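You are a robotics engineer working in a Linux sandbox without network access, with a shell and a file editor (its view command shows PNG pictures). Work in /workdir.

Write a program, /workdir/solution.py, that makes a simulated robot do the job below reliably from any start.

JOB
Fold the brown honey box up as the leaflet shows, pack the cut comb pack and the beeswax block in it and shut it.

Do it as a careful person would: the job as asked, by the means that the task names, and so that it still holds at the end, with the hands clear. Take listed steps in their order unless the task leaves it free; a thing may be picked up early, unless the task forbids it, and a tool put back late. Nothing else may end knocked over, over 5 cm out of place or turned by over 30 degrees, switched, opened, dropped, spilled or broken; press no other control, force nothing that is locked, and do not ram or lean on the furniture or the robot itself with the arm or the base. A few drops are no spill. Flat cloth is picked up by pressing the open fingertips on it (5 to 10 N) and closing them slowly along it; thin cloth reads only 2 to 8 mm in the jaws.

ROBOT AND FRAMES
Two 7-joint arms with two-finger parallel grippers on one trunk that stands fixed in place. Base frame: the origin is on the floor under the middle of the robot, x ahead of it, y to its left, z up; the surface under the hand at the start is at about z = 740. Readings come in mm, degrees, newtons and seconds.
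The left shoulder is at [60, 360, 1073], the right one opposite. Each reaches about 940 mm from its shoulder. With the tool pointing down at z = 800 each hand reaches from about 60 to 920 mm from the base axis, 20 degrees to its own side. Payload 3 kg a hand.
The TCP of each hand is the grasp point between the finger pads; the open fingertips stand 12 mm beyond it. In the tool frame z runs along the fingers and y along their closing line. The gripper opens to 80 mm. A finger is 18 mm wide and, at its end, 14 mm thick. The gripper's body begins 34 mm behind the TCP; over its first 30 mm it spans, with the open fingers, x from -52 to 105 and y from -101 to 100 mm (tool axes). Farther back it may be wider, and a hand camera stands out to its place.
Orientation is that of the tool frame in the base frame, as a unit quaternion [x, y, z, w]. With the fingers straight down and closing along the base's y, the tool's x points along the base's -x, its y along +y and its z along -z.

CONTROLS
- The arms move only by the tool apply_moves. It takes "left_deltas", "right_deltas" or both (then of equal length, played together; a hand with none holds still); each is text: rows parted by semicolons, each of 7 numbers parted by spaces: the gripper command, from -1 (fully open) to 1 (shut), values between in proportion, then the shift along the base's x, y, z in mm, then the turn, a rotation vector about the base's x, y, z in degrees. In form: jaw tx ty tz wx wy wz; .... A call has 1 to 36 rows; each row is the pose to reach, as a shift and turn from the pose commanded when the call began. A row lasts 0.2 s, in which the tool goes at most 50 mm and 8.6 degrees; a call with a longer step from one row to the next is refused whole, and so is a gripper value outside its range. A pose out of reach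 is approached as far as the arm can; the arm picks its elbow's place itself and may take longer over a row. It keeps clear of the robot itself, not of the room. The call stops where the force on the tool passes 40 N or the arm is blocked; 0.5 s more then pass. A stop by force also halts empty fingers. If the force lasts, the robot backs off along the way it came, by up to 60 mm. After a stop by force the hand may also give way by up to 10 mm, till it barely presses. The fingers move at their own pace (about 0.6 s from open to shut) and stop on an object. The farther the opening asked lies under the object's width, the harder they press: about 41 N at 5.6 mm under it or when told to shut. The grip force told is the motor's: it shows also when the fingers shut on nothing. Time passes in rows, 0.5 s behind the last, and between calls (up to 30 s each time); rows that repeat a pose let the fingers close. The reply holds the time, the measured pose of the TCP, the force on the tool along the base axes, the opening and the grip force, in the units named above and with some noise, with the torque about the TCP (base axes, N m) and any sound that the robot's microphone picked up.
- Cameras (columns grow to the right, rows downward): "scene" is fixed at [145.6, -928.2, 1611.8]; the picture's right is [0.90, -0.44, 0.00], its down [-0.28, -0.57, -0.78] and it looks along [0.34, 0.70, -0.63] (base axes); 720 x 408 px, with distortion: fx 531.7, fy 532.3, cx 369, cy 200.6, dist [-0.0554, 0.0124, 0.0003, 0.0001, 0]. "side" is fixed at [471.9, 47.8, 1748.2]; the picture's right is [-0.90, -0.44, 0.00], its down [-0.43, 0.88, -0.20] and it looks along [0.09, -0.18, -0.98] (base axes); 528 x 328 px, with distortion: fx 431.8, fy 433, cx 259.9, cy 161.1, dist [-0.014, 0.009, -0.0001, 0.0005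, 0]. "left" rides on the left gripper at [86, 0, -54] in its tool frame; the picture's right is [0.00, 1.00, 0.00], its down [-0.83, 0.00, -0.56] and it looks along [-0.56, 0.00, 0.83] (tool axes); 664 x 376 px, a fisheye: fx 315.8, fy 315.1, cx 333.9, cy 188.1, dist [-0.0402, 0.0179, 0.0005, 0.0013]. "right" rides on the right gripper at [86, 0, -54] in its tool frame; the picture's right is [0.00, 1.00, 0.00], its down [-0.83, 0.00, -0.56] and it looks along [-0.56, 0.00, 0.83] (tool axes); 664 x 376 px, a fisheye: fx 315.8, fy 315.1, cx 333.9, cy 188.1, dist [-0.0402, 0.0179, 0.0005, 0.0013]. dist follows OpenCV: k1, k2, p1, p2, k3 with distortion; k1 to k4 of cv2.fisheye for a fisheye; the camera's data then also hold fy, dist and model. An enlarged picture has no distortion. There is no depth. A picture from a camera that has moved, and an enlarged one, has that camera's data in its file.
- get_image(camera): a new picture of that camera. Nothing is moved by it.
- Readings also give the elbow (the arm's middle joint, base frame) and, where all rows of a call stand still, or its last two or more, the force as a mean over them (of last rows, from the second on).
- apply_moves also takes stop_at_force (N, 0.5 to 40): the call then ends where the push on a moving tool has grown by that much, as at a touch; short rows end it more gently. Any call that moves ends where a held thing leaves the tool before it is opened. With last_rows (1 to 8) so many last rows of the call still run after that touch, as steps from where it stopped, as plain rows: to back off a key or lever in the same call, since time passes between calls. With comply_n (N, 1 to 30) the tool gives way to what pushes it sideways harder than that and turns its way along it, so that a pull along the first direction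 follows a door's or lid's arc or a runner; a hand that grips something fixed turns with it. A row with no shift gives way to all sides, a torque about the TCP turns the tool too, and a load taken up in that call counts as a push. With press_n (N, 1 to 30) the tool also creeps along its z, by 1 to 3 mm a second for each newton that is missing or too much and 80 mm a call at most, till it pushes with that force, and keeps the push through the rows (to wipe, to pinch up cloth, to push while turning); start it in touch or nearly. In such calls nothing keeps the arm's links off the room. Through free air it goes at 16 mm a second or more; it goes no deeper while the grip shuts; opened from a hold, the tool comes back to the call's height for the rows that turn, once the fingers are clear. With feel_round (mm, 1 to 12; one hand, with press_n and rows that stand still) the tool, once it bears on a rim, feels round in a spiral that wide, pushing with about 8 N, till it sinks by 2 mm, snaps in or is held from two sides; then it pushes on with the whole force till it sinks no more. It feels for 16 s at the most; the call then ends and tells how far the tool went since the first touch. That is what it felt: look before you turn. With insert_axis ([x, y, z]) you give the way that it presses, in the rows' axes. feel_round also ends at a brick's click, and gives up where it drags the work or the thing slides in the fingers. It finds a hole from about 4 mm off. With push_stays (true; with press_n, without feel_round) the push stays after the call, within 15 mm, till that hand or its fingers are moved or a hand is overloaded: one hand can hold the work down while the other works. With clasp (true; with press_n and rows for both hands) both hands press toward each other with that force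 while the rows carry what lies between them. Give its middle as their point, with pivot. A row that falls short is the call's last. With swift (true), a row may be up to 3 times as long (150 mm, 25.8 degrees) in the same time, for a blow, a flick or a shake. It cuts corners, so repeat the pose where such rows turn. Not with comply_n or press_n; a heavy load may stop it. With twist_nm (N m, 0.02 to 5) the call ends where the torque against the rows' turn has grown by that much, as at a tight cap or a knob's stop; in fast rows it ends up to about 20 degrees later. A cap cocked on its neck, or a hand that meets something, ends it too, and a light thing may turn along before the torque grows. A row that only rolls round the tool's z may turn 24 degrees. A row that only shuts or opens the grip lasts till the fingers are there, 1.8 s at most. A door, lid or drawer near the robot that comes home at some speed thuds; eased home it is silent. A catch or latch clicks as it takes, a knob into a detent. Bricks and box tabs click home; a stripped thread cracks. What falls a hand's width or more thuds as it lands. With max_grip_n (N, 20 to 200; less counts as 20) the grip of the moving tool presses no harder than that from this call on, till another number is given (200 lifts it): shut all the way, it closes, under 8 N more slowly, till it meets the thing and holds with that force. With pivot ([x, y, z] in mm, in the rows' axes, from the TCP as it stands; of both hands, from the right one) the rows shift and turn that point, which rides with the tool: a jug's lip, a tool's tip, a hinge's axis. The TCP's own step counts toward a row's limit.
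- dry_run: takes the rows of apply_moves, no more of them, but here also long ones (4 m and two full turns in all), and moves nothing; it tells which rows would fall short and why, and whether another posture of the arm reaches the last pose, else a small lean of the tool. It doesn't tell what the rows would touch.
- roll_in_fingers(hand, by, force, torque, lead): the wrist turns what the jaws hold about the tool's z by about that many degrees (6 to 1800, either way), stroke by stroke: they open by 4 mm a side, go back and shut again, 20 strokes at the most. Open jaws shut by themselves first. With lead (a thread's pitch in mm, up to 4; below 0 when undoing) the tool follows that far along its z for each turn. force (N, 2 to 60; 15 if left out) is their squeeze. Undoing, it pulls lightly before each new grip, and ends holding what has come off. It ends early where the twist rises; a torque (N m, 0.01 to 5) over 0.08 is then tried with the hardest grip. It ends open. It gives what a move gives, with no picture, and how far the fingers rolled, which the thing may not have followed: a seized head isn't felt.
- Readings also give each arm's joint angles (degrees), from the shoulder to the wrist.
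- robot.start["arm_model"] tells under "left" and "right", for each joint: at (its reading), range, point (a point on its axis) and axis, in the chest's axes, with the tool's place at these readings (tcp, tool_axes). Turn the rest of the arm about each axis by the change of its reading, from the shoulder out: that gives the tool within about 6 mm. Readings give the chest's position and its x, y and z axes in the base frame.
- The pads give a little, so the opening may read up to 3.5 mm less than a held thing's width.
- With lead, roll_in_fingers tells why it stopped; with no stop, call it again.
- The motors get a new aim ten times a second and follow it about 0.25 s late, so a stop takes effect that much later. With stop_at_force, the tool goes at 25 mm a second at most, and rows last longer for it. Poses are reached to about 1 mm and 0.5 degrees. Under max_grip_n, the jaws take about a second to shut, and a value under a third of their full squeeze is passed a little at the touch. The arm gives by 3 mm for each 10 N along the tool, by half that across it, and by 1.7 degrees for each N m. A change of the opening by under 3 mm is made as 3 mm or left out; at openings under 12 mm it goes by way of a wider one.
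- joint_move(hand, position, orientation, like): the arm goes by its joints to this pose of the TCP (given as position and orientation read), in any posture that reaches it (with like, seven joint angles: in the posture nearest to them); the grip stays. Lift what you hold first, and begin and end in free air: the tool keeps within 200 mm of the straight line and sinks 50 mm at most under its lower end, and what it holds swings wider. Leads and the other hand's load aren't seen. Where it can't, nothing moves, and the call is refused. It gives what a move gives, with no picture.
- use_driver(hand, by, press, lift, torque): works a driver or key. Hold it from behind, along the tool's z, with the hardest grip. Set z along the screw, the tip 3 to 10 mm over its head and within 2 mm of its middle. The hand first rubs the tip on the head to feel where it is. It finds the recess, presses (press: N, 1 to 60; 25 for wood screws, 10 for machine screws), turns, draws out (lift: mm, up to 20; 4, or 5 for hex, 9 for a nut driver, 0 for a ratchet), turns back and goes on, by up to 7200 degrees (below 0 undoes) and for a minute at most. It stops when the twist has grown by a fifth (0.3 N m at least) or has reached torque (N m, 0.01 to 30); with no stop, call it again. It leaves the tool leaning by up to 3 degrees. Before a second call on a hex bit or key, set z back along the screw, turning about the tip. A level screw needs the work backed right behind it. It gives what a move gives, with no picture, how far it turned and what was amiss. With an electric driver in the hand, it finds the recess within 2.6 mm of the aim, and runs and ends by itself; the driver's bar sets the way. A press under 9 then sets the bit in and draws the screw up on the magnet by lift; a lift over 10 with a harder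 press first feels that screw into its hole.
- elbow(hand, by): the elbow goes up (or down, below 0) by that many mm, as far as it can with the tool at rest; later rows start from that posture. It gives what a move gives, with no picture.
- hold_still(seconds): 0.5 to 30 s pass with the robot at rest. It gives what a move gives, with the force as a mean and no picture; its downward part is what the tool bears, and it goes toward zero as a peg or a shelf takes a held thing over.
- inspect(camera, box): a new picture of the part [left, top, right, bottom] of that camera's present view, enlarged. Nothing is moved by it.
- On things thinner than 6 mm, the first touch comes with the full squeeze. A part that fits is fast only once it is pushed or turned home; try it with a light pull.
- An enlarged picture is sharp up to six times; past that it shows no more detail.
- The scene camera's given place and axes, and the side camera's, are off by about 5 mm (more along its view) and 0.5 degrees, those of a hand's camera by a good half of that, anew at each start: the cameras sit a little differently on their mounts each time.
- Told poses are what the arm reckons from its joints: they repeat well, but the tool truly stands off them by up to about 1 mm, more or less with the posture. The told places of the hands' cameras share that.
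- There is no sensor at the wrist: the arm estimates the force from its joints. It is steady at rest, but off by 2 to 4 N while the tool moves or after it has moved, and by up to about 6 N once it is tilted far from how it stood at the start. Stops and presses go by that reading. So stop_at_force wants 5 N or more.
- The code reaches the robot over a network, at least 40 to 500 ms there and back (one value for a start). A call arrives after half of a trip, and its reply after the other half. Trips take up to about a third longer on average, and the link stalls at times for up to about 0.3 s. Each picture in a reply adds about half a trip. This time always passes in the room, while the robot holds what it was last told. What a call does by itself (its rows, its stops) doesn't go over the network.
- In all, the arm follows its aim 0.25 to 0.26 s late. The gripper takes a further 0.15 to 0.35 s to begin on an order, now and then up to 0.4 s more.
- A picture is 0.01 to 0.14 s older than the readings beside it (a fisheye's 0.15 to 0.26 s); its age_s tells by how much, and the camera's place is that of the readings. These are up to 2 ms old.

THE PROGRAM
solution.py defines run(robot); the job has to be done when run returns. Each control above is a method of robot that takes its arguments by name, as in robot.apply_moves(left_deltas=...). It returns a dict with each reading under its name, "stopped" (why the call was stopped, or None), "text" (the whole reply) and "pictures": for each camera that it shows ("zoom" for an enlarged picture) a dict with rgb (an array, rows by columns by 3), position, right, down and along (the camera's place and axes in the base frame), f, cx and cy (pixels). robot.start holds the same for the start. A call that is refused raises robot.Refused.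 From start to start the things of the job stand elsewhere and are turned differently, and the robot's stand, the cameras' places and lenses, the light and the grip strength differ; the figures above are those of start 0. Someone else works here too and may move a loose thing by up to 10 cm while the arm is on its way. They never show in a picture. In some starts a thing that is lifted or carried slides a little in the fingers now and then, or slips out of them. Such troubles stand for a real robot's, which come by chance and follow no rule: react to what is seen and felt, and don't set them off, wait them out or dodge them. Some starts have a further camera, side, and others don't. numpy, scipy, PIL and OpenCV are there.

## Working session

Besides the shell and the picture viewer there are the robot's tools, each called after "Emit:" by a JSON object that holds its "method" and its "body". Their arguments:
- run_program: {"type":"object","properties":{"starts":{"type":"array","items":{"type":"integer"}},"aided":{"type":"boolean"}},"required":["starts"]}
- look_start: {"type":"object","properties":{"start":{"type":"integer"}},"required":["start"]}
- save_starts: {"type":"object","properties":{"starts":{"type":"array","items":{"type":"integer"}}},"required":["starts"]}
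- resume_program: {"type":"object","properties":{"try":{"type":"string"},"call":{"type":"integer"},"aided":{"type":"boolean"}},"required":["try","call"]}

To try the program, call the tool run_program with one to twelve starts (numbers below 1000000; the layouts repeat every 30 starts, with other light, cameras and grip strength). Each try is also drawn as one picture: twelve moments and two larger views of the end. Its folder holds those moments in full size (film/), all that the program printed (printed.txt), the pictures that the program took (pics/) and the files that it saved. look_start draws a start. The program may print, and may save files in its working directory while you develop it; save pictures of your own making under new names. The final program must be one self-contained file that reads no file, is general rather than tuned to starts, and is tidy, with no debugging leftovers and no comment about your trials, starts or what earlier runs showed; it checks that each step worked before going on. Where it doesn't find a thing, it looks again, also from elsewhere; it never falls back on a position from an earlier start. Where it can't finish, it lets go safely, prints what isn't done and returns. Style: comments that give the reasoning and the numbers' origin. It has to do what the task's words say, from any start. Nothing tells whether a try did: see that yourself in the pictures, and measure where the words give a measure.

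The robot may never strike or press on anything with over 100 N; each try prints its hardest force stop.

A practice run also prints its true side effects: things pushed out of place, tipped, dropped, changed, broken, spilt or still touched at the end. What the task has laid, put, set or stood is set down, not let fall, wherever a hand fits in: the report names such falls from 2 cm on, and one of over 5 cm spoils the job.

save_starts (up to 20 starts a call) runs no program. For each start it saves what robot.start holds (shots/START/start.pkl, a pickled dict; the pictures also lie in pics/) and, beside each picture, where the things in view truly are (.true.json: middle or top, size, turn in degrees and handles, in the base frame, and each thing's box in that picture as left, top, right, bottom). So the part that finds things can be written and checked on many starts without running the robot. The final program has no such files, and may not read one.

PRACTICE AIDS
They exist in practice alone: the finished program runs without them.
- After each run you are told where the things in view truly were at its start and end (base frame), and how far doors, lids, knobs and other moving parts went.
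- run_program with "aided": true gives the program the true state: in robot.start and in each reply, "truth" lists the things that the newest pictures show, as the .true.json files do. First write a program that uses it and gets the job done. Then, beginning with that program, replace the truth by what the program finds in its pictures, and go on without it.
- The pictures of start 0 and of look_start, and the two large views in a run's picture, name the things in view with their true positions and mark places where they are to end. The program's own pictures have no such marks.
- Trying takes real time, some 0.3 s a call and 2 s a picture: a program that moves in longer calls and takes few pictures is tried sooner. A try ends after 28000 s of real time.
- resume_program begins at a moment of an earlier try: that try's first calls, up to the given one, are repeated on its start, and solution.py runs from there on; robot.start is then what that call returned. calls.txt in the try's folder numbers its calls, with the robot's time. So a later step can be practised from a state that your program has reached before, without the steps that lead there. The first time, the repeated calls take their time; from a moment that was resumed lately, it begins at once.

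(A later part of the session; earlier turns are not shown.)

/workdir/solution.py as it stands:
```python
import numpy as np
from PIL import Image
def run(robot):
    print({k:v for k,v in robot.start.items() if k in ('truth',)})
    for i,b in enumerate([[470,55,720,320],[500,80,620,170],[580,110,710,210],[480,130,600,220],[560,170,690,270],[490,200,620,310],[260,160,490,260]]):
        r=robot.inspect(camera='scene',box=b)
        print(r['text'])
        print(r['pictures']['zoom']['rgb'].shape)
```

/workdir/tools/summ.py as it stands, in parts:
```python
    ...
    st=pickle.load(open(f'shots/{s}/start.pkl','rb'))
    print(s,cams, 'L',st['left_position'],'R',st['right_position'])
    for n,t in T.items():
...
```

Emit:
{"method": "run_program", "body": {"starts": [6], "aided": true}}

```text
start 6: the program ran to its end; ended at 4 s after 7 calls; force stops 0; side effects: none; picture: runs/003_start6/film.png
truly, at the start (base frame, mm): brown honey box middle [562.0, 153.0, 741.0], turned 74.0 degrees; cut comb pack middle [342.0, 330.0, 750.0], turned -36.0 degrees; brown honey box inside top [560.0, 154.0, 743.0], turned 74.0 degrees; beeswax block middle [426.0, -185.0, 748.0], turned -56.0 degrees; brown honey box left side middle [536.0, 59.0, 741.0], turned to 0.0 degrees (shut 90.0, open 0.0); brown honey box left back ear middle [456.0, 81.0, 741.0], turned to 0.0 degrees (shut 90.0, open 0.0); brown honey box right lid wing middle [428.0, 282.0, 741.0], turned to 0.0 degrees (shut 90.0, open 0.0); brown honey box left front ear middle [618.0, 36.0, 741.0], turned to -0.0 degrees (shut 90.0, open 0.0); brown honey box left lid wing middle [381.0, 113.0, 741.0], turned to 0.0 degrees (shut 90.0, open 0.0); brown honey box right back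 ear middle [509.0, 270.0, 741.0], turned to 0.0 degrees (shut 90.0, open 0.0); brown honey box lid flap middle [336.0, 217.0, 741.0], turned to 0.0 degrees (shut 90.0, open 0.0); brown honey box lid middle [407.0, 197.0, 741.0], turned to -0.0 degrees (shut 90.0, open 0.0); brown honey box back wall middle [482.0, 176.0, 741.0], turned to -0.0 degrees (shut 90.0, open 0.0); brown honey box front wall middle [642.0, 131.0, 741.0], turned to -0.0 degrees (shut 90.0, open 0.0); brown honey box wall top middle [666.0, 124.0, 741.0], turned to -0.0 degrees (shut 90.0, open 0.0); brown honey box right side middle [589.0, 248.0, 741.0], turned to 0.0 degrees (shut 90.0, open 0.0)
truly, at the end (base frame, mm): brown honey box middle [562.0, 153.0, 741.0], turned 74.0 degrees; cut comb pack middle [342.0, 330.0, 750.0], turned -36.0 degrees; brown honey box inside top [560.0, 154.0, 743.0], turned 74.0 degrees; beeswax block middle [426.0, -185.0, 748.0], turned -56.0 degrees; brown honey box left side middle [536.0, 59.0, 741.0], turned to 0.0 degrees (shut 90.0, open 0.0); brown honey box left back ear middle [456.0, 81.0, 741.0], turned to 0.0 degrees (shut 90.0, open 0.0); brown honey box right lid wing middle [428.0, 282.0, 741.0], turned to 0.0 degrees (shut 90.0, open 0.0); brown honey box left front ear middle [618.0, 36.0, 741.0], turned to -0.0 degrees (shut 90.0, open 0.0); brown honey box left lid wing middle [381.0, 113.0, 741.0], turned to 0.0 degrees (shut 90.0, open 0.0); brown honey box right back ear middle [509.0, 270.0, 741.0], turned to 0.0 degrees (shut 90.0, open 0.0); brown honey box lid flap middle [336.0, 217.0, 741.0], turned to 0.0 degrees (shut 90.0, open 0.0); brown honey box lid middle [407.0, 197.0, 741.0], turned to -0.0 degrees (shut 90.0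, open 0.0); brown honey box back wall middle [482.0, 176.0, 741.0], turned to -0.0 degrees (shut 90.0, open 0.0); brown honey box front wall middle [642.0, 131.0, 741.0], turned to -0.0 degrees (shut 90.0, open 0.0); brown honey box wall top middle [666.0, 124.0, 741.0], turned to -0.0 degrees (shut 90.0, open 0.0); brown honey box right side middle [589.0, 248.0, 741.0], turned to 0.0 degrees (shut 90.0, open 0.0)
truly, parts that move: brown honey box left side turns from 90 (shut) to 0 (open) degrees: 0 at the start, 0 to 0 on the way, 0 at the end; brown honey box left back ear turns from 90 (shut) to 0 (open) degrees: 0 at the start, 0 to 0 on the way, 0 at the end; brown honey box right lid wing turns from 90 (shut) to 0 (open) degrees: 0 at the start, 0 to 0 on the way, 0 at the end; brown honey box left front ear turns from 90 (shut) to 0 (open) degrees: -0 at the start, -0 to -0 on the way, -0 at the end; brown honey box left lid wing turns from 90 (shut) to 0 (open) degrees: 0 at the start, 0 to 0 on the way, 0 at the end; brown honey box right back ear turns from 90 (shut) to 0 (open) degrees: 0 at the start, 0 to 0 on the way, 0 at the end; brown honey box lid flap turns from 90 (shut) to 0 (open) degrees: 0 at the start, 0 to 0 on the way, 0 at the end; brown honey box lid turns from 90 (shut) to 0 (open) degrees: -0 at the start, -0 to -0 on the way, -0 at the end
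0]}, {'name': 'brown honey box right lid wing', 'centre': [428.0, 282.0, 741.0], 'handles': [[422.0, 295.0, 741.0]], 'moves': 'turns', 'axis': [0.96, -0.27, 0.0], 'pivot': [426.0, 266.0, 741.0], 'now': 0.0, 'shut_open': [90.0, 0.0]}, {'name': 'brown honey box left front ear', 'centre': [618.0, 36.0, 741.0], 'handles': [[640.0, 39.0, 741.0]], 'moves': 'turns', 'axis': [-0.27, -0.96, 0.0], 'pivot': [592.0, 42.0, 741.0], 'now': -0.0, 'shut_open': [90.0, 0.0]}, {'name': 'brown honey box left lid wing', 'centre': [381.0, 113.0, 741.0], 'handles': [[368.0, 105.0, 741.0]], 'moves': 'turns', 'axis': [-0.96, 0.27, 0.0], 'pivot': [387.0, 127.0, 741.0], 'now': 0.0, 'shut_open': [90.0, 0.0]}, {'name': 'brown honey box right back ear', 'centre': [509.0, 270.0, 741.0], 'handles': [[490.0, 271.0, 741.0]], 'moves': 'turns', 'axis': [0.27, 0.96, 0.0], 'pivot': [533.0, 264.0, 741.0], 'now': 0.0, 'shut_open': [90.0, 0.0]}, {'name': 'brown honey box lid flap', 'centre': [336.0, 217.0, 741.0], 'handles': [[327.0, 219.0, 741.0]], 'moves': 'turns', 'axis': [0.27, 0.96, 0.0], 'pivot': [353.0, 212.0, 741.0], 'now': 0.0, 'shut_open': [90.0, 0.0]}, {'name': 'brown honey box lid', 'centre': [407.0, 197.0, 741.0], 'moves': 'turns', 'axis': [0.27, 0.96, 0.0], 'pivot': [461.0, 181.0, 741.0], 'now': -0.0, 'shut_open': [90.0, 0.0]}, {'name': 'brown honey box back wall', 'centre': [482.0, 176.0, 741.0], 'moves': 'turns', 'axis': [0.27, 0.96, 0.0], 'pivot': [503.0, 170.0, 741.0], 'now': -0.0, 'shut_open': [90.0, 0.0]}, {'name': 'brown honey box front wall', 'centre': [642.0, 131.0, 741.0], 'moves': 'turns', 'axis': [-0.27, -0.96, 0.0], 'pivot': [621.0, 137.0, 741.0], 'now': -0.0, 'shut_open': [90.0, 0.0]}, {'name': 'brown honey box wall top', 'centre': [666.0, 124.0, 741.0], 'moves': 'turns', 'axis': [-0.27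, -0.96, 0.0], 'pivot': [663.0, 125.0, 741.0], 'now': -0.0, 'shut_open': [90.0, 0.0]}, {'name': 'brown honey box right side', 'centre': [589.0, 248.0, 741.0], 'moves': 'turns', 'axis': [0.96, -0.27, 0.0], 'pivot': [583.0, 227.0, 741.0], 'now': 0.0, 'shut_open': [90.0, 0.0]}]}
1.51 times; it has an f, cx and cy of its own
(411, 720, 3)
4.48 times; it has an f, cx and cy of its own
(411, 720, 3)
4.01 times; it has an f, cx and cy of its own
(411, 720, 3)
4.52 times; it has an f, cx and cy of its own
(411, 720, 3)
4.03 times; it has an f, cx and cy of its own
(411, 720, 3)
3.68 times; it has an f, cx and cy of its own
(411, 720, 3)
3.12 times; it has an f, cx and cy of its own
(411, 720, 3)
```

```bash
cd /workdir; ls -R runs/003_start6 | head -50; cat runs/003_start6/calls.txt
```

```text
runs/003_start6:
calls.txt
film
film.png
pics
printed.txt
solution.py

runs/003_start6/film:
00_0s.png
01_0s.png
02_0s.png
03_0s.png
04_0s.png
05_0s.png
06_4s.png
07_4s.png
08_4s.png
09_4s.png
10_4s.png
11_4s.png

runs/003_start6/pics:
000_left.json
000_left.png
000_right.json
000_right.png
000_scene.json
000_scene.png
000_side.json
000_side.png
001_zoom.json
001_zoom.png
002_zoom.json
002_zoom.png
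003_zoom.json
003_zoom.png
004_zoom.json
004_zoom.png
005_zoom.json
005_zoom.png
006_zoom.json
006_zoom.png
007_zoom.json
007_zoom.png
1 0.2 s inspect
2 0.8 s inspect
3 1.2 s inspect
4 1.7 s inspect
5 2.1 s inspect
6 2.7 s inspect
7 3.3 s inspect
```

```bash
cd /workdir; cat > tools/mont.py <<'E'
import sys
from PIL import Image, ImageDraw
# mont.py out cols files...
out=sys.argv[1]; cols=int(sys.argv[2]); fs=sys.argv[3:]
ims=[Image.open(f).convert('RGB') for f in fs]
w=max(i.width for i in ims); h=max(i.height for i in ims)
rows=(len(ims)+cols-1)//cols
M=Image.new('RGB',(w*cols,h*rows))
for k,(i,f) in enumerate(zip(ims,fs)):
    ImageDraw.Draw(i).text((3,3),f.split('/')[-1],fill=(255,255,0))
    M.paste(i,((k%cols)*w,(k//cols)*h))
M.save(out)
E
python3 tools/mont.py view/a.png 2 runs/003_start6/pics/00[1-7]_zoom.png
```

```text
(no output)
```

View /workdir/view/a.png

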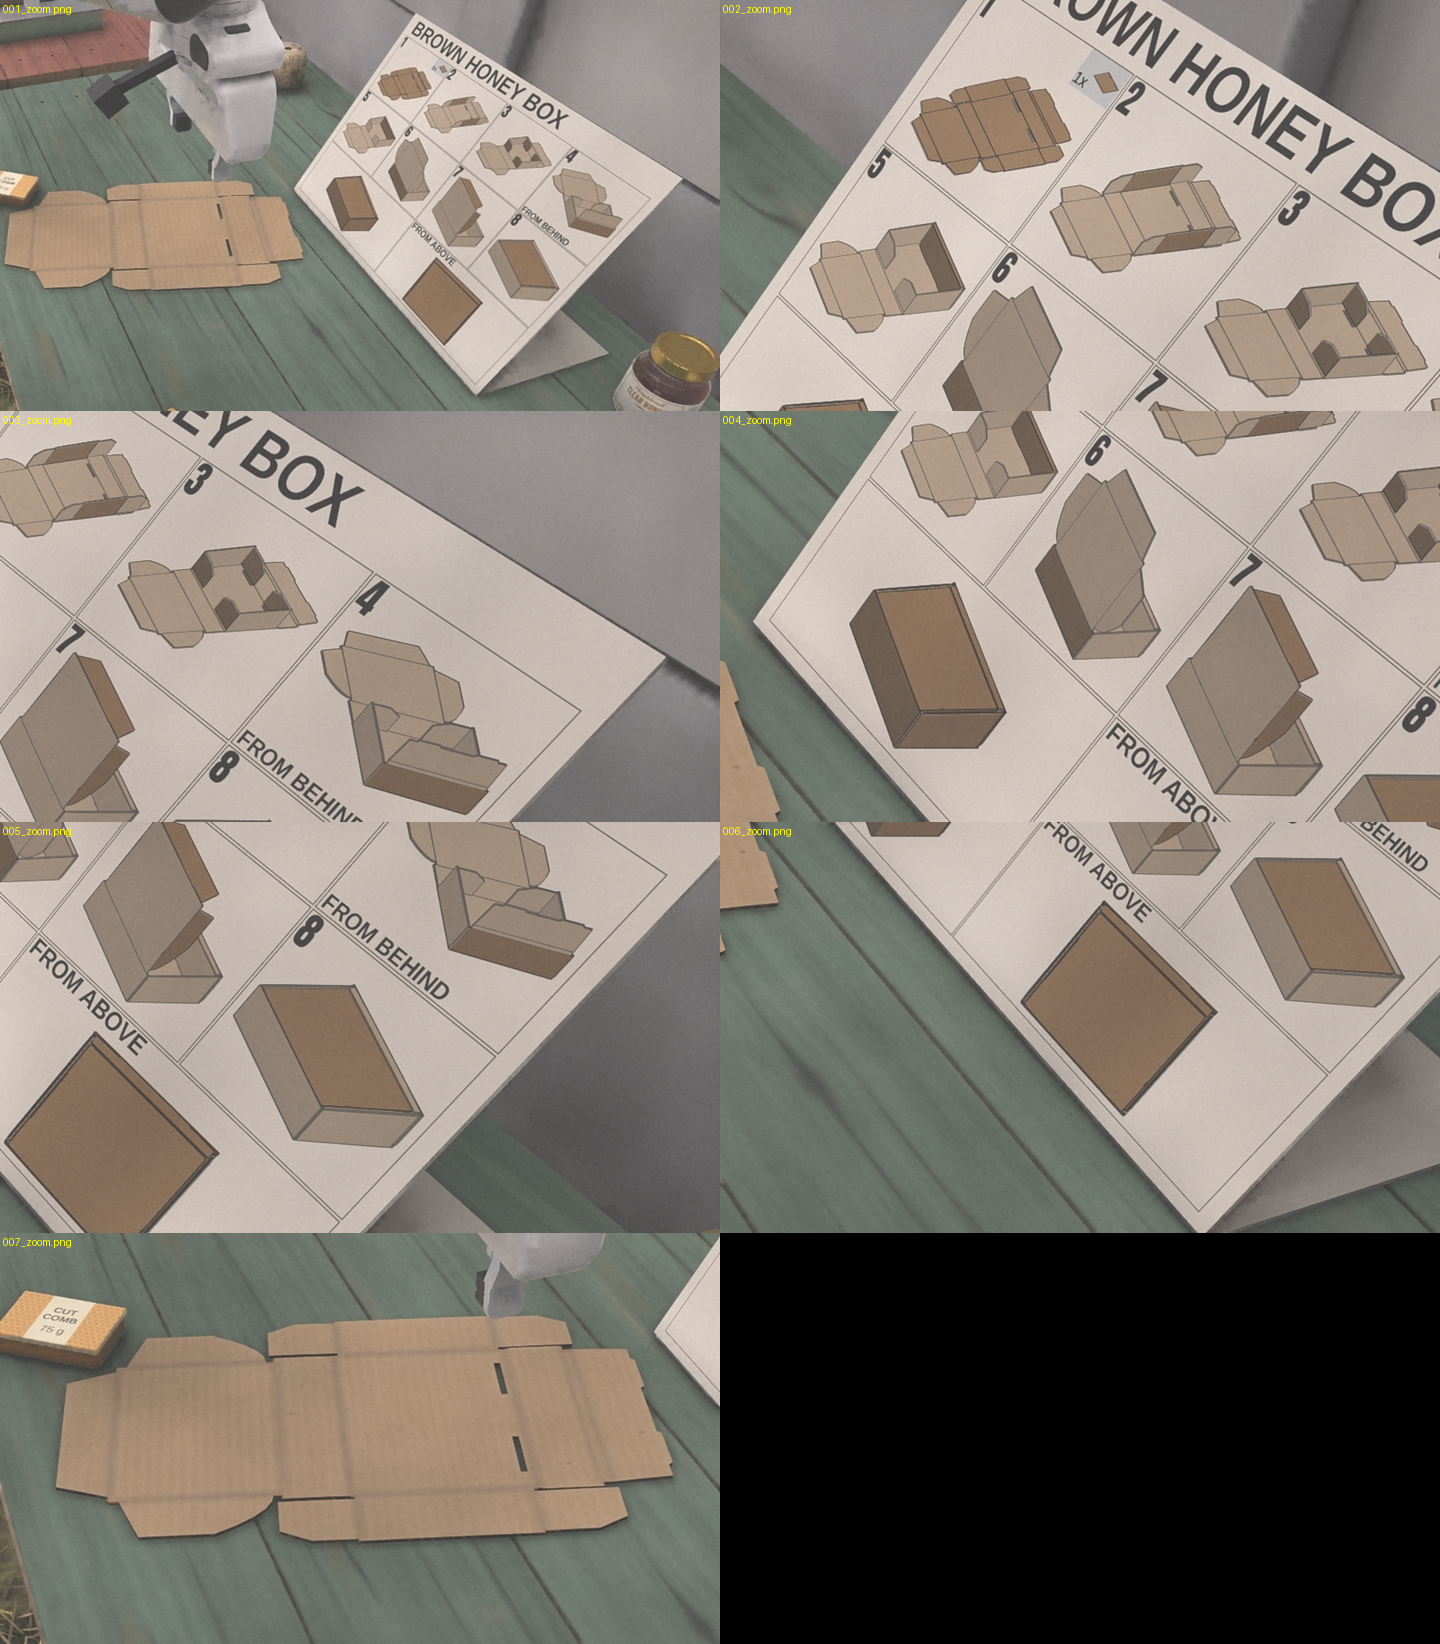

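```bash
cd /workdir; cat > tools/geom.py <<'E'
import json,glob,pickle,numpy as np,collections
acc=collections.defaultdict(list)
for s in range(30):
    T={}
    for f in sorted(glob.glob(f'shots/{s}/pics/*.true.json')):
        for t in json.load(open(f))['things']: T[t['name']]=t
    b=T['brown honey box']; c=np.array(b['centre'][:2]); 
    # refine the yaw from the parts on the middle line
    y=np.radians(b['yaw'])
    P=[np.array(T[n][k][:2]) for n in T if any(n.endswith(e) for e in ('box lid','lid flap','back wall','front wall','wall top','inner wall')) for k in('centre','pivot')]+[c]
    P=np.array(P); m=P.mean(0); v=np.linalg.svd(P-m)[2][0]
    ey=np.array([-np.sin(y),np.cos(y)]); ey=v*np.sign(v@ey); ex=np.array([ey[1],-ey[0]])
    for n,t in T.items():
        if 'pivot' in t:
            for k in ('centre','pivot'):
                d=np.array(t[k][:2])-c; acc[n,k].append([d@ex,d@ey,t[k][2]])
            for h in t.get('handles',[]):
                d=np.array(h[:2])-c; acc[n,'h'].append([d@ex,d@ey,h[2]])
            d=np.array(t['axis'][:2]); acc[n,'axis'].append([d@ex,d@ey,0])
for k in sorted(acc): print(k,np.round(np.mean(acc[k],0),2),np.round(np.std(acc[k],0),2),len(acc[k]))
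E
python3 tools/geom.py; python3 -c "import cv2,scipy,numpy;print(cv2.__version__,scipy.__version__,numpy.__version__)"; pip list 2>/dev/null; which gcc g++ cc
```

```text
('brown honey box back wall', 'axis') [1. 0. 0.] [0. 0. 0.] 28
('brown honey box back wall', 'centre') [3.000e-02 8.328e+01 7.410e+02] [0.36 0.47 0.  ] 28
('brown honey box back wall', 'pivot') [-2.000e-02  6.154e+01  7.410e+02] [0.4  0.48 0.  ] 28
('brown honey box front wall', 'axis') [-1. -0.  0.] [0. 0. 0.] 24
('brown honey box front wall', 'centre') [-7.000e-02 -8.331e+01  7.410e+02] [0.47 0.47 0.  ] 24
('brown honey box front wall', 'pivot') [-2.000e-02 -6.161e+01  7.410e+02] [0.34 0.41 0.  ] 24
('brown honey box inner wall', 'axis') [-1. -0.  0.] [0. 0. 0.] 17
('brown honey box inner wall', 'centre') [-4.0000e-02 -1.3277e+02  7.4100e+02] [0.39 0.37 0.  ] 17
('brown honey box inner wall', 'h') [ 4.0000e-02 -1.4567e+02  7.4100e+02] [0.44 0.39 0.  ] 17
('brown honey box inner wall', 'pivot') [-6.000e-02 -1.113e+02  7.410e+02] [0.35 0.39 0.  ] 17
('brown honey box left back ear', 'axis') [1. 0. 0.] [0. 0. 0.] 30
('brown honey box left back ear', 'centre') [-97.85  82.65 741.  ] [0.44 0.42 0.  ] 30
('brown honey box left back ear', 'h') [-89.09 100.8  741.  ] [0.47 0.48 0.  ] 30
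('brown honey box left back ear', 'pivot') [-98.76  58.4  741.  ] [0.47 0.35 0.  ] 30
('brown honey box left front ear', 'axis') [-1. -0.  0.] [0. 0. 0.] 23
('brown honey box left front ear', 'centre') [-97.97 -85.23 741.  ] [0.4  0.55 0.  ] 23
('brown honey box left front ear', 'h') [ -89.11 -106.1   741.  ] [0.38 0.39 0.  ] 23
('brown honey box left front ear', 'pivot') [-98.77 -58.26 741.  ] [0.36 0.46 0.  ] 23
('brown honey box left lid wing', 'axis') [-0.  1.  0.] [0. 0. 0.] 29
('brown honey box left lid wing', 'centre') [-87.65 163.96 741.  ] [0.54 0.5  0.  ] 29
('brown honey box left lid wing', 'h') [-98.93 173.67 741.  ] [0.48 0.41 0.  ] 29
('brown honey box left lid wing', 'pivot') [-71.99 161.39 741.  ] [0.53 0.56 0.  ] 29
('brown honey box left side', 'axis') [-0.  1.  0.] [0. 0. 0.] 27
('brown honey box left side', 'centre') [-9.821e+01  1.300e-01  7.410e+02] [0.4  0.49 0.  ] 27
('brown honey box left side', 'pivot') [-7.653e+01  2.000e-02  7.410e+02] [0.46 0.48 0.  ] 27
('brown honey box lid', 'axis') [1. 0. 0.] [0. 0. 0.] 23
('brown honey box lid', 'centre') [-2.0000e-02  1.6126e+02  7.4100e+02] [0.3  0.43 0.  ] 23
('brown honey box lid', 'pivot') [ -0.   104.67 741.  ] [0.34 0.42 0.  ] 23
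('brown honey box lid flap', 'axis') [1. 0. 0.] [0. 0. 0.] 19
('brown honey box lid flap', 'centre') [1.1000e-01 2.3465e+02 7.4100e+02] [0.32 0.41 0.  ] 19
('brown honey box lid flap', 'h') [1.6000e-01 2.4458e+02 7.4100e+02] [0.36 0.45 0.  ] 19
('brown honey box lid flap', 'pivot') [-2.0000e-02  2.1754e+02  7.4100e+02] [0.29 0.47 0.  ] 19
('brown honey box right back ear', 'axis') [1. 0. 0.] [0. 0. 0.] 27
('brown honey box right back ear', 'centre') [ 97.85  82.64 741.  ] [0.38 0.42 0.  ] 27
('brown honey box right back ear', 'h') [ 93.81 100.65 741.  ] [0.35 0.48 0.  ] 27
('brown honey box right back ear', 'pivot') [ 98.76  58.11 741.  ] [0.42 0.42 0.  ] 27
('brown honey box right front ear', 'axis') [-1. -0.  0.] [0. 0. 0.] 22
('brown honey box right front ear', 'centre') [ 97.82 -85.36 741.  ] [0.31 0.45 0.  ] 22
('brown honey box right front ear', 'h') [  93.65 -106.19  741.  ] [0.4  0.45 0.  ] 22
('brown honey box right front ear', 'pivot') [ 98.72 -58.14 741.  ] [0.38 0.4  0.  ] 22
('brown honey box right lid wing', 'axis') [ 0. -1.  0.] [0. 0. 0.] 24
('brown honey box right lid wing', 'centre') [ 87.87 163.72 741.  ] [0.44 0.48 0.  ] 24
('brown honey box right lid wing', 'h') [ 99.02 173.49 741.  ] [0.39 0.43 0.  ] 24
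('brown honey box right lid wing', 'pivot') [ 71.98 161.34 741.  ] [0.43 0.34 0.  ] 24
('brown honey box right side', 'axis') [ 0. -1.  0.] [0. 0. 0.] 26
('brown honey box right side', 'centre') [ 98.17  -0.   741.  ] [0.33 0.46 0.  ] 26
('brown honey box right side', 'pivot') [ 7.648e+01 -1.900e-01  7.410e+02] [0.37 0.41 0.  ] 26
('brown honey box wall top', 'axis') [-1. -0.  0.] [0. 0. 0.] 19
('brown honey box wall top', 'centre') [ 6.0000e-02 -1.0805e+02  7.4100e+02] [0.37 0.32 0.  ] 19
('brown honey box wall top', 'pivot') [-4.0000e-02 -1.0468e+02  7.4100e+02] [0.34 0.39 0.  ] 19
4.12.0 1.16.1 2.3.5which: no gcc in (/usr/local/sbin:/usr/local/bin:/usr/sbin:/usr/bin:/sbin:/bin)
which: no g++ in (/usr/local/sbin:/usr/local/bin:/usr/sbin:/usr/bin:/sbin:/bin)
which: no cc in (/usr/local/sbin:/usr/local/bin:/usr/sbin:/usr/bin:/sbin:/bin)
```

```bash
cd /workdir; cat > lib.py <<'E'
import numpy as np, cv2, pickle
from scipy.spatial.transform import Rotation as Rot, Slerp
np.set_printoptions(precision=1, suppress=True, linewidth=160)
HANDS=('left','right')
def unit(v):
    v=np.asarray(v,float); return v/np.linalg.norm(v)
def rot(axis,deg): return Rot.from_rotvec(unit(axis)*np.radians(deg)).as_matrix()
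def frame(z,x):
    z=unit(z); x=np.asarray(x,float); x=unit(x-z*(x@z)); return np.column_stack([x,np.cross(z,x),z])
DOWN=frame([0,0,-1],[-1,0,0])
class Bot:
    def __init__(s,robot):
        s.r=robot; s.last=robot.start; s.cmd={}; s.jaw={}; s.truth={}; s.n=0
        for h in HANDS:
            s.cmd[h]=s.pose(h); g=s.last[h+'_finger_gap']; s.jaw[h]=1.0 if g<1 else 1-g/40
        s.note(robot.start)
    def note(s,r):
        if 'left_position' in r or 'right_position' in r: s.last={**s.last,**r}
        t=r.get('truth')
        if t:
            t=t['things'] if isinstance(t,dict) else t
            s.fresh=set()
            for x in t:
                k=x['name'].replace('brown honey box ',''); s.truth[k]=x; s.fresh.add(k)
        return r
    def pose(s,h): return np.array(s.last[h+'_position'],float),Rot.from_quat(s.last[h+'_orientation']).as_matrix()
    def force(s,h): return np.array(s.last[h+'_force'],float)
    def gap(s,h): return s.last[h+'_finger_gap']
    def text(s,h,rows):
        p0,R0=s.cmd[h]
        return '; '.join('%.3f '%j+' '.join('%.2f'%v for v in np.r_[p-p0,np.degrees(Rot.from_matrix(R@R0.T).as_rotvec())]) for p,R,j in rows)
    def play(s,rows,**kw):
        n=len(next(iter(rows.values())))
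        for i in range(0,n,36):
            part={h:rows[h][i:i+36] for h in rows}
            r=s.note(s.r.apply_moves(**{h+'_deltas':s.text(h,part[h]) for h in part},**kw)); s.n+=1
            for h in part:
                s.cmd[h]=part[h][-1][:2]; s.jaw[h]=part[h][-1][2]
                if r['stopped'] or 'press_n' in kw or 'comply_n' in kw: s.cmd[h]=s.pose(h)
            if r['stopped']:
                print('  STOP:',r['stopped']); break
        return r
    def rows(s,paths,mm=40,deg=8):
        # paths: hand -> list of (p,R[,jaw]); all lists equally long
        cur={h:(*s.cmd[h],s.jaw[h]) for h in paths}; out={h:[] for h in paths}
        for k in range(len(next(iter(paths.values())))):
            nx={}
            for h in paths:
                w=paths[h][k]; 
                if w is None: w=cur[h]
                nx[h]=(np.asarray(w[0],float),w[1],w[2] if len(w)>2 else cur[h][2])
            n=max(1,*[int(np.ceil(max(np.linalg.norm(nx[h][0]-cur[h][0])/mm,np.degrees(Rot.from_matrix(nx[h][1]@cur[h][1].T).magnitude())/deg)-1e-6)) for h in paths])
            for h in paths:
                w=Rot.from_matrix(nx[h][1]@cur[h][1].T).as_rotvec()
                for i in range(1,n+1):
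                    t=i/n; out[h].append((cur[h][0]*(1-t)+nx[h][0]*t,Rot.from_rotvec(w*t).as_matrix()@cur[h][1],nx[h][2]))
            cur=nx
        return out
    def go(s,h,*path,mm=40,deg=8,**kw): return s.play(s.rows({h:list(path)},mm,deg),**kw)
    def go2(s,L,R,mm=40,deg=8,**kw): return s.play(s.rows({'left':L,'right':R},mm,deg),**kw)
    def pic(s,c): return s.note(s.r.get_image(camera=c))['pictures'][c]
    def zoom(s,c,box): return s.note(s.r.inspect(camera=c,box=[int(v) for v in box]))['pictures']['zoom']
    def angles(s): return {k:round(v['now']) for k,v in s.truth.items() if 'now' in v and k in s.fresh}
def project(pic,P):
    P=np.asarray(P,float); d=P-pic['position']
    x,y,z=d@np.array(pic['right']),d@np.array(pic['down']),d@np.array(pic['along'])
    k=pic.get('dist'); 
    if pic.get('model')=='fisheye':
        r=np.hypot(x,y)+1e-9; t=np.arctan2(r,z); td=t*(1+k[0]*t**2+k[1]*t**4+k[2]*t**6+k[3]*t**8); a,b=x/r*td,y/r*td
    else:
        a,b=x/z,y/z
        if k is not None:
            r2=a*a+b*b; g=1+k[0]*r2+k[1]*r2**2+k[4]*r2**3
            a,b=a*g+2*k[2]*a*b+k[3]*(r2+2*a*a),b*g+k[2]*(r2+2*b*b)+2*k[3]*a*b
    return np.stack([pic['cx']+pic['f']*a,pic['cy']+pic.get('fy',pic['f'])*b],-1)
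def zoom_at(b,cam,P,half):
    pic=b.r.start['pictures'][cam] if cam in('scene','side') and cam in b.r.start['pictures'] else b.pic(cam)
    u,v=project(pic,P); H,W=pic['rgb'].shape[:2]
    w=half*pic['f']/np.linalg.norm(np.asarray(P)-pic['position']); h=w*H/W
    return b.zoom(cam,[max(0,u-w),max(0,v-h),min(W,u+w),min(H,v+h)])
E
cat > mk.sh <<'E'
#!/bin/bash
cat lib.py "$@" > solution.py
E
chmod +x mk.sh; mkdir -p exp; cat > exp/e1.py <<'E'
def run(robot):
    b=Bot(robot)
    c=np.array(b.truth['brown honey box']['centre'])
    R=rot([0,1,0],30)@DOWN
    r=b.go2([([450,350,1000],DOWN,1.0)],[([c[0]+20,c[1],1050],R)])
    print(r['text']); print(r.keys()); print(r.get('pictures',{}).keys())
    pic=b.pic('right')
    for y in (-100,20,140,230):
        P=c+[y,0,0]; u,v=project(pic,P)
        b.zoom('right',[max(0,u-130),max(0,v-70),u+130,min(376,v+70)])
    r=b.go('right',([c[0],c[1]-100,850],DOWN,1.0))
    zoom_at(b,'scene',b.pose('right')[0]+[0,0,50],150)
    zoom_at(b,'scene',b.pose('right')[0]+[0,0,10],50)
    r=b.go('right',([c[0],c[1]-100,850],rot([0,0,1],-80)@DOWN,0.0))
    zoom_at(b,'scene',b.pose('right')[0]+[0,0,50],150)
    zoom_at(b,'scene',b.pose('right')[0]+[0,0,10],50)
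E
./mk.sh exp/e1.py
```

```text
(no output)
```

Emit:
{"method": "run_program", "body": {"starts": [5], "aided": true}}

```text
start 5: the program ran to its end; ended at 9 s after 12 calls; force stops 0; side effects: none; picture: runs/004_start5/film.png
truly, at the start (base frame, mm): brown honey box middle [481.0, -61.0, 741.0], turned -90.0 degrees; cut comb pack middle [527.0, 220.0, 750.0], turned -14.0 degrees; brown honey box inside top [483.0, -61.0, 743.0], turned -90.0 degrees; beeswax block middle [529.0, -324.0, 748.0], turned 92.0 degrees; brown honey box left lid wing middle [645.0, 28.0, 741.0], turned to 0.0 degrees (shut 90.0, open 0.0); brown honey box left back ear middle [563.0, 38.0, 741.0], turned to 0.0 degrees (shut 90.0, open 0.0); brown honey box left side middle [481.0, 37.0, 741.0], turned to 0.0 degrees (shut 90.0, open 0.0); brown honey box right back ear middle [565.0, -158.0, 741.0], turned to 0.0 degrees (shut 90.0, open 0.0); brown honey box lid middle [643.0, -60.0, 741.0], turned to -0.0 degrees (shut 90.0, open 0.0); brown honey box back wall middle [565.0, -60.0, 741.0], turned to -0.0 degrees (shut 90.0, open 0.0); brown honey box right side middle [482.0, -159.0, 741.0], turned to 0.0 degrees (shut 90.0, open 0.0); brown honey box lid flap middle [716.0, -59.0, 741.0], turned to 0.0 degrees (shut 90.0, open 0.0); brown honey box right lid wing middle [646.0, -148.0, 741.0], turned to 0.0 degrees (shut 90.0, open 0.0); leaflet middle [885.0, -42.0, 873.0], turned -87.0 degrees; brown honey box left front ear middle [395.0, 36.0, 741.0], turned to -0.0 degrees (shut 90.0, open 0.0); brown honey box right front ear middle [397.0, -160.0, 741.0], turned to -0.0 degrees (shut 90.0, open 0.0)
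truly, at the end (base frame, mm): brown honey box middle [481.0, -61.0, 741.0], turned -90.0 degrees; cut comb pack middle [527.0, 220.0, 750.0], turned -14.0 degrees; brown honey box inside top [483.0, -61.0, 743.0], turned -90.0 degrees; beeswax block middle [529.0, -324.0, 748.0], turned 92.0 degrees; brown honey box right side middle [482.0, -159.0, 741.0], turned to 0.0 degrees (shut 90.0, open 0.0); brown honey box right back ear middle [565.0, -158.0, 741.0], turned to 0.0 degrees (shut 90.0, open 0.0); brown honey box right front ear middle [397.0, -160.0, 741.0], turned to -0.0 degrees (shut 90.0, open 0.0); brown honey box front wall middle [398.0, -62.0, 741.0], turned to -0.0 degrees (shut 90.0, open 0.0); brown honey box back wall middle [565.0, -60.0, 741.0], turned to -0.0 degrees (shut 90.0, open 0.0); brown honey box wall top middle [373.0, -62.0, 741.0], turned to -0.0 degrees (shut 90.0, open 0.0); brown honey box right lid wing middle [646.0, -148.0, 741.0], turned to 0.0 degrees (shut 90.0, open 0.0); brown honey box inner wall middle [349.0, -62.0, 741.0], turned to 0.0 degrees (shut 90.0, open 0.0); brown honey box lid middle [643.0, -60.0, 741.0], turned to -0.0 degrees (shut 90.0, open 0.0); brown honey box left side middle [481.0, 37.0, 741.0], turned to 0.0 degrees (shut 90.0, open 0.0); brown honey box left back ear middle [563.0, 38.0, 741.0], turned to 0.0 degrees (shut 90.0, open 0.0); brown honey box left front ear middle [395.0, 36.0, 741.0], turned to -0.0 degrees (shut 90.0, open 0.0)
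truly, parts that move: brown honey box left lid wing turns from 90 (shut) to 0 (open) degrees: 0 at the start, 0 to 0 on the way, 0 at the end; brown honey box left back ear turns from 90 (shut) to 0 (open) degrees: 0 at the start, 0 to 0 on the way, 0 at the end; brown honey box left side turns from 90 (shut) to 0 (open) degrees: 0 at the start, 0 to 0 on the way, 0 at the end; brown honey box right back ear turns from 90 (shut) to 0 (open) degrees: 0 at the start, 0 to 0 on the way, 0 at the end; brown honey box lid turns from 90 (shut) to 0 (open) degrees: -0 at the start, -0 to -0 on the way, -0 at the end; brown honey box back wall turns from 90 (shut) to 0 (open) degrees: -0 at the start, -0 to -0 on the way, -0 at the end; brown honey box right side turns from 90 (shut) to 0 (open) degrees: 0 at the start, 0 to 0 on the way, 0 at the end; brown honey box lid flap turns from 90 (shut) to 0 (open) degrees: 0 at the start, 0 to 0 on the way, 0 at the end
time_s: 2.0
left_position: [449.5, 349.5, 1000.6]
left_orientation: [0.003, 1.0, -0.002, 0.003]
left_force: [-0.1, -1.6, -0.2]
left_ft_torque: [0.34, -0.13, 0.0]
left_finger_gap: 0.0
left_finger_force: 17.5
left_joint angles: [7.0, -22.3, -5.6, 153.2, -2.5, 48.7, 3.1]
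left_elbow: [17.1, 373.1, 1397.0]
right_position: [500.9, -62.0, 1050.2]
right_orientation: [0.001, 0.966, -0.002, -0.257]
right_force: [-1.2, 0.3, -0.3]
right_ft_torque: [0.2, -0.14, -0.04]
right_finger_gap: 80.0
right_finger_force: 0.0
right_joint angles: [15.3, 15.0, 15.0, 100.8, 10.7, 90.8, 28.5]
right_elbow: [207.0, -298.1, 1358.0]
left joints allow a turn about the tool's z of: [250.0, -160.0]
right joints allow a turn about the tool's z of: [90.0, -240.0]
chest position: [-0.0, -0.5, 1072.9]
chest axes: [[1.0, 0.0001, 0.0001], [-0.0001, 1.0, 0.0004], [-0.0001, -0.0004, 1.0]]
dict_keys(['stopped', 'text', 'time_s', 'left_position', 'left_orientation', 'left_force', 'left_ft_torque', 'left_finger_gap', 'left_finger_force', 'left_joint angles', 'left_elbow', 'right_position', 'right_orientation', 'right_force', 'right_ft_torque', 'right_finger_gap', 'right_finger_force', 'right_joint angles', 'right_elbow', "left joints allow a turn about the tool's z of", "right joints allow a turn about the tool's z of", 'chest position', 'chest axes', 'truth', 'pictures'])
dict_keys([])
```

```bash
cd /workdir; ls runs/004_start5/pics; python3 tools/mont.py view/a.png 3 runs/004_start5/pics/00[1-9]_*.png
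```

```text
000_left.json
000_left.png
000_right.json
000_right.png
000_scene.json
000_scene.png
000_side.json
000_side.png
002_right.json
002_right.png
003_zoom.json
003_zoom.png
004_zoom.json
004_zoom.png
005_zoom.json
005_zoom.png
006_zoom.json
006_zoom.png
009_zoom.json
009_zoom.png
010_zoom.json
010_zoom.png
012_zoom.json
012_zoom.png
013_zoom.json
013_zoom.png
```

View /workdir/view/a.png

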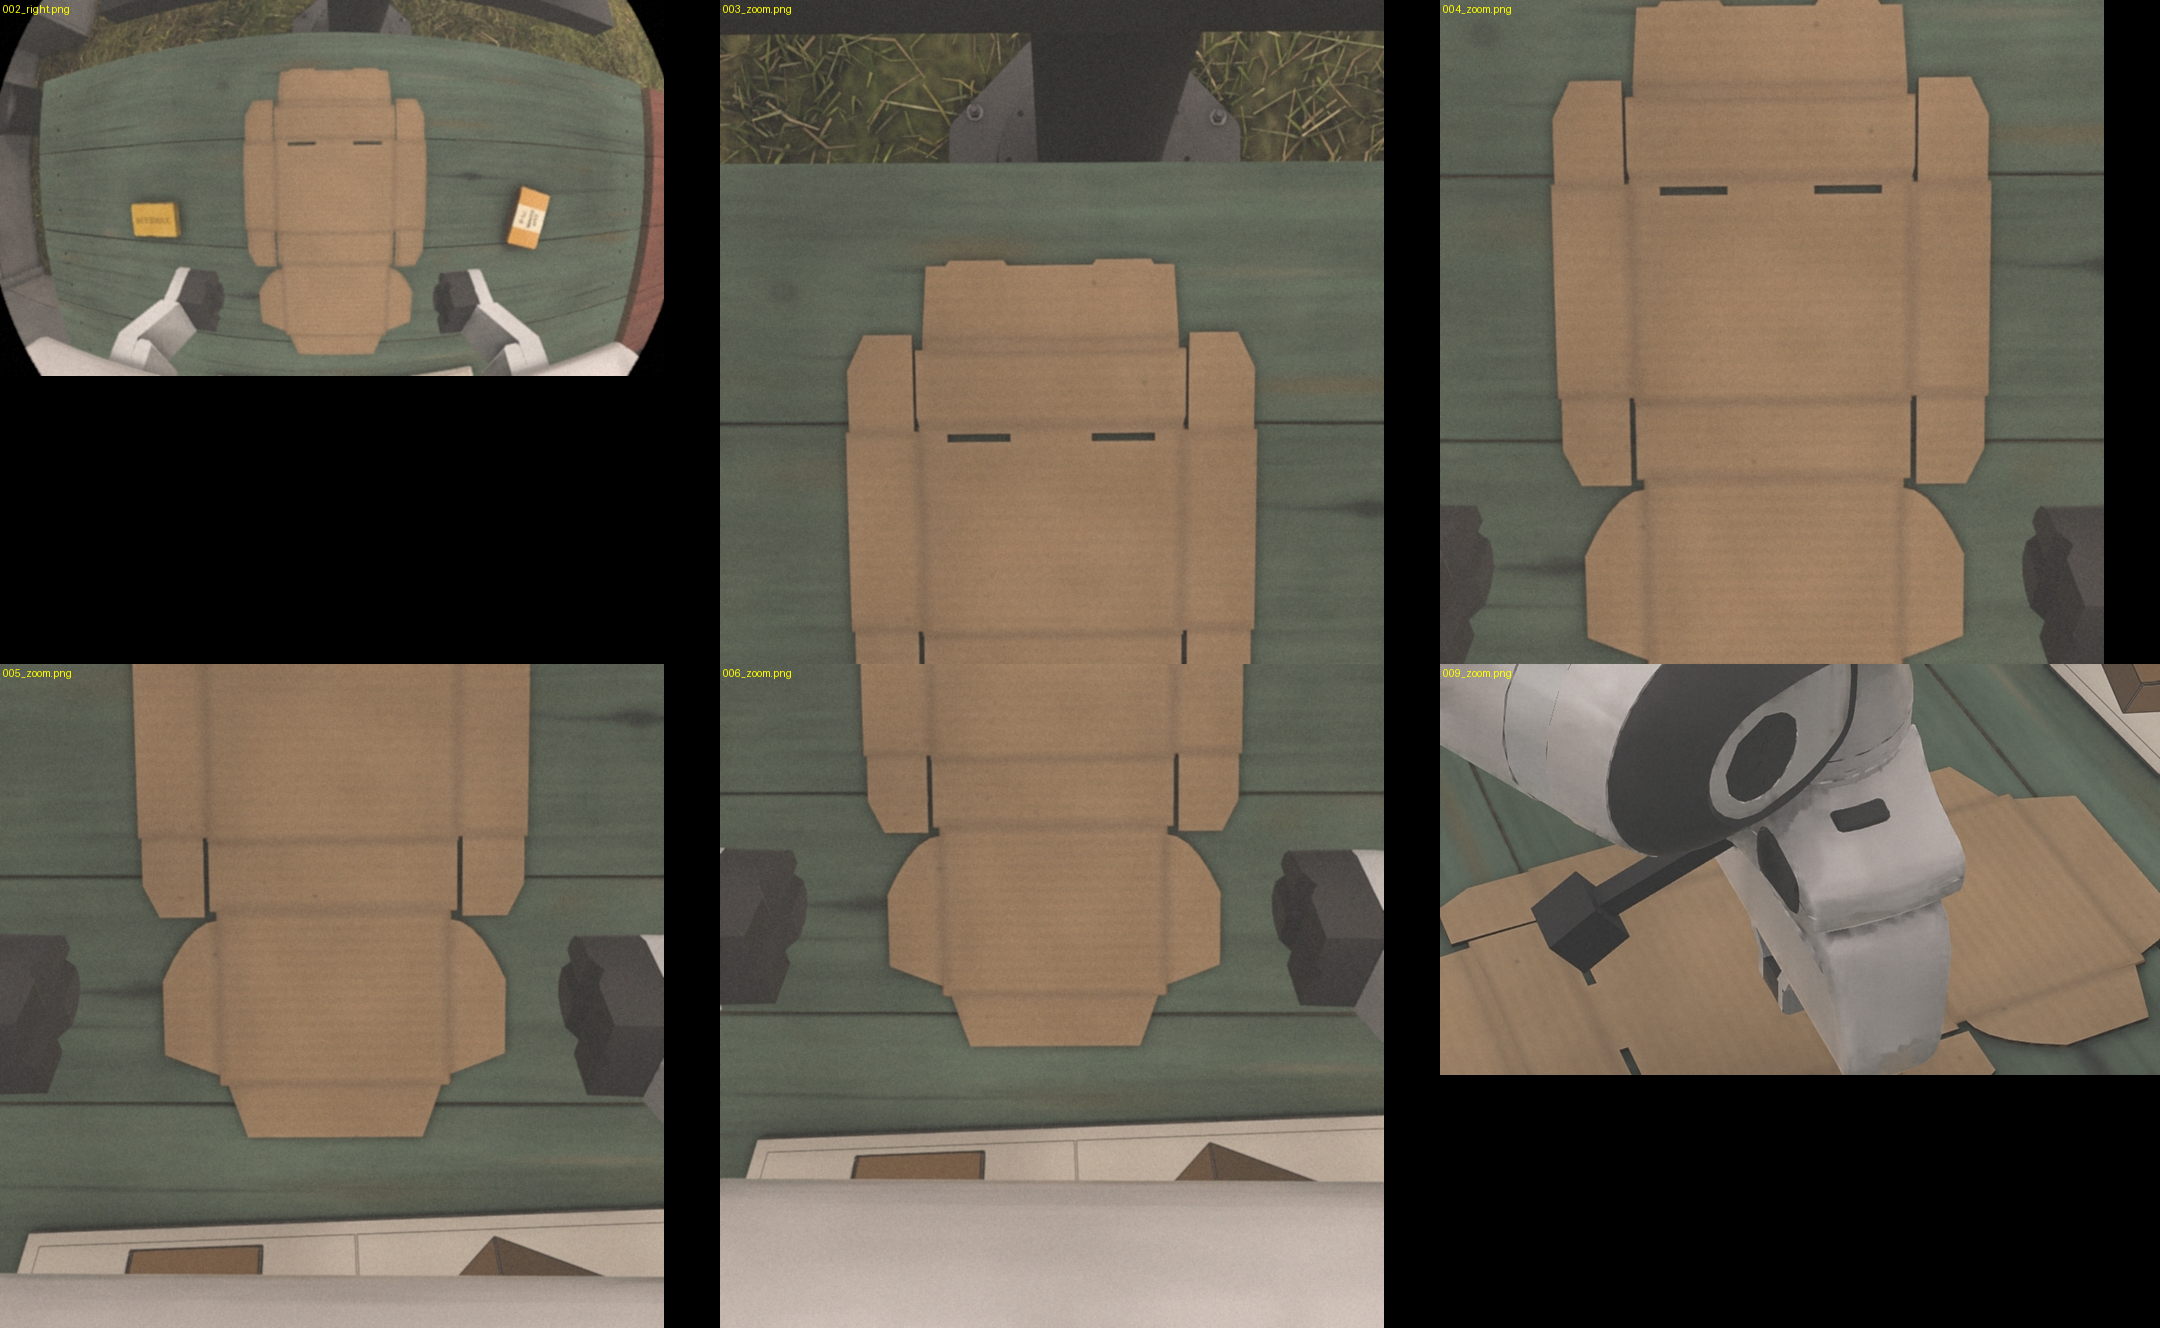

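```bash
cd /workdir; cat > tools/rect.py <<'E'
import sys,json; sys.path.insert(0,'.')
from lib import *
from PIL import Image
def load(p):
    d=json.load(open(p+'.json')); 
    for k in('position','right','down','along'): d[k]=np.array(d[k])
    d['rgb']=np.array(Image.open(p+'.png').convert('RGB')); return d
if __name__=='__main__':
    c=np.array([481.3,-60.8,743]); yaw=np.radians(-89.7)
    ex=np.array([np.cos(yaw),np.sin(yaw),0]); ey=np.array([-np.sin(yaw),np.cos(yaw),0])
    S=4
    X,Y=np.meshgrid(np.arange(-130*S,130*S)/S,np.arange(-170*S,265*S)/S)
    P=c+X[...,None]*ex+Y[...,None]*ey
    out=np.zeros(X.shape+(3,),np.uint8)
    for n,(a,b) in {'003':(-200,-80),'004':(-80,110),'005':(110,300)}.items():
        pic=load(f'runs/004_start5/pics/{n}_zoom'); uv=project(pic,P).astype(np.float32)
        im=cv2.remap(pic['rgb'],uv[...,0],uv[...,1],cv2.INTER_CUBIC); m=(Y>=a)&(Y<b); out[m]=im[m]
    f=out.astype(float); m=((f[...,0]-f[...,1])>12).astype(np.uint8)
    cs,_=cv2.findContours(m,cv2.RETR_LIST,cv2.CHAIN_APPROX_NONE)
    for k in cs:
        if cv2.contourArea(k)>500:
            print([(float(x/S-130),float(y/S-170)) for x,y in cv2.approxPolyDP(k,2.5,True)[:,0]])
    Image.fromarray(out.transpose(1,0,2)).save('view/rect.png')
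E
python3 tools/rect.py;  python3 tools/mont.py view/a.png 2 runs/004_start5/pics/01[0-9]_*.png
```

```text
[(24.5, -55.75), (25.5, -57.75), (58.5, -57.75), (60.5, -57.0), (60.25, -53.5), (58.5, -53.0), (25.5, -53.25)]
[(-58.25, -55.0), (-57.25, -57.75), (-24.75, -58.0), (-22.0, -57.0), (-22.0, -54.25), (-23.75, -53.25), (-54.5, -53.25), (-57.5, -53.75)]
[(-67.75, -151.75), (-69.0, -150.5), (-72.0, -106.25), (-75.75, -105.0), (-76.25, -101.5), (-77.0, -101.25), (-76.5, -104.25), (-77.25, -104.5), (-78.0, -113.5), (-104.75, -114.0), (-115.25, -94.0), (-115.75, -83.0), (-114.75, -61.0), (-116.75, -59.0), (-117.25, 3.75), (-116.75, 56.5), (-115.0, 58.25), (-114.75, 87.25), (-105.5, 105.5), (-98.5, 106.5), (-78.5, 106.25), (-77.5, 104.75), (-77.75, 59.0), (-76.25, 57.0), (-75.0, 58.0), (-74.25, 61.25), (-74.75, 101.25), (-73.75, 103.0), (-71.5, 103.0), (-70.75, 105.25), (-71.5, 108.25), (-80.0, 111.5), (-90.75, 121.5), (-98.75, 134.25), (-104.5, 146.25), (-105.0, 192.75), (-101.75, 195.5), (-71.75, 207.25), (-71.0, 213.0), (-69.5, 214.25), (-65.75, 214.75), (-64.25, 217.25), (-56.5, 242.0), (-53.5, 248.0), (54.75, 248.0), (56.5, 246.0), (66.5, 215.75), (67.5, 214.25), (71.25, 214.0), (72.75, 212.5), (73.5, 207.0), (103.5, 195.25), (106.0, 193.75), (106.5, 192.0), (106.75, 146.5), (100.0, 133.25), (92.75, 122.0), (85.5, 114.0), (78.25, 109.25), (73.75, 108.5), (72.5, 107.25), (72.5, 105.25), (73.75, 103.0), (74.75, 103.25), (76.75, 101.5), (76.5, 60.25), (78.0, 57.25), (79.75, 58.0), (79.75, 105.75), (81.0, 106.5), (106.5, 106.25), (110.0, 101.0), (117.0, 86.25), (117.0, 58.0), (119.0, 56.75), (119.5, 17.75), (119.0, -58.75), (117.25, -60.25), (117.5, -93.5), (111.75, -106.0), (107.0, -113.5), (80.5, -113.5), (79.75, -111.5), (79.75, -100.25), (78.25, -100.5), (78.5, -104.25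), (74.0, -106.25), (71.5, -150.5), (70.5, -151.5), (60.5, -151.75), (58.0, -154.5), (55.25, -155.0), (27.75, -154.75), (25.0, -152.0), (18.0, -151.5), (-21.5, -151.75), (-24.75, -154.5), (-54.75, -154.75), (-58.5, -151.75)]
```

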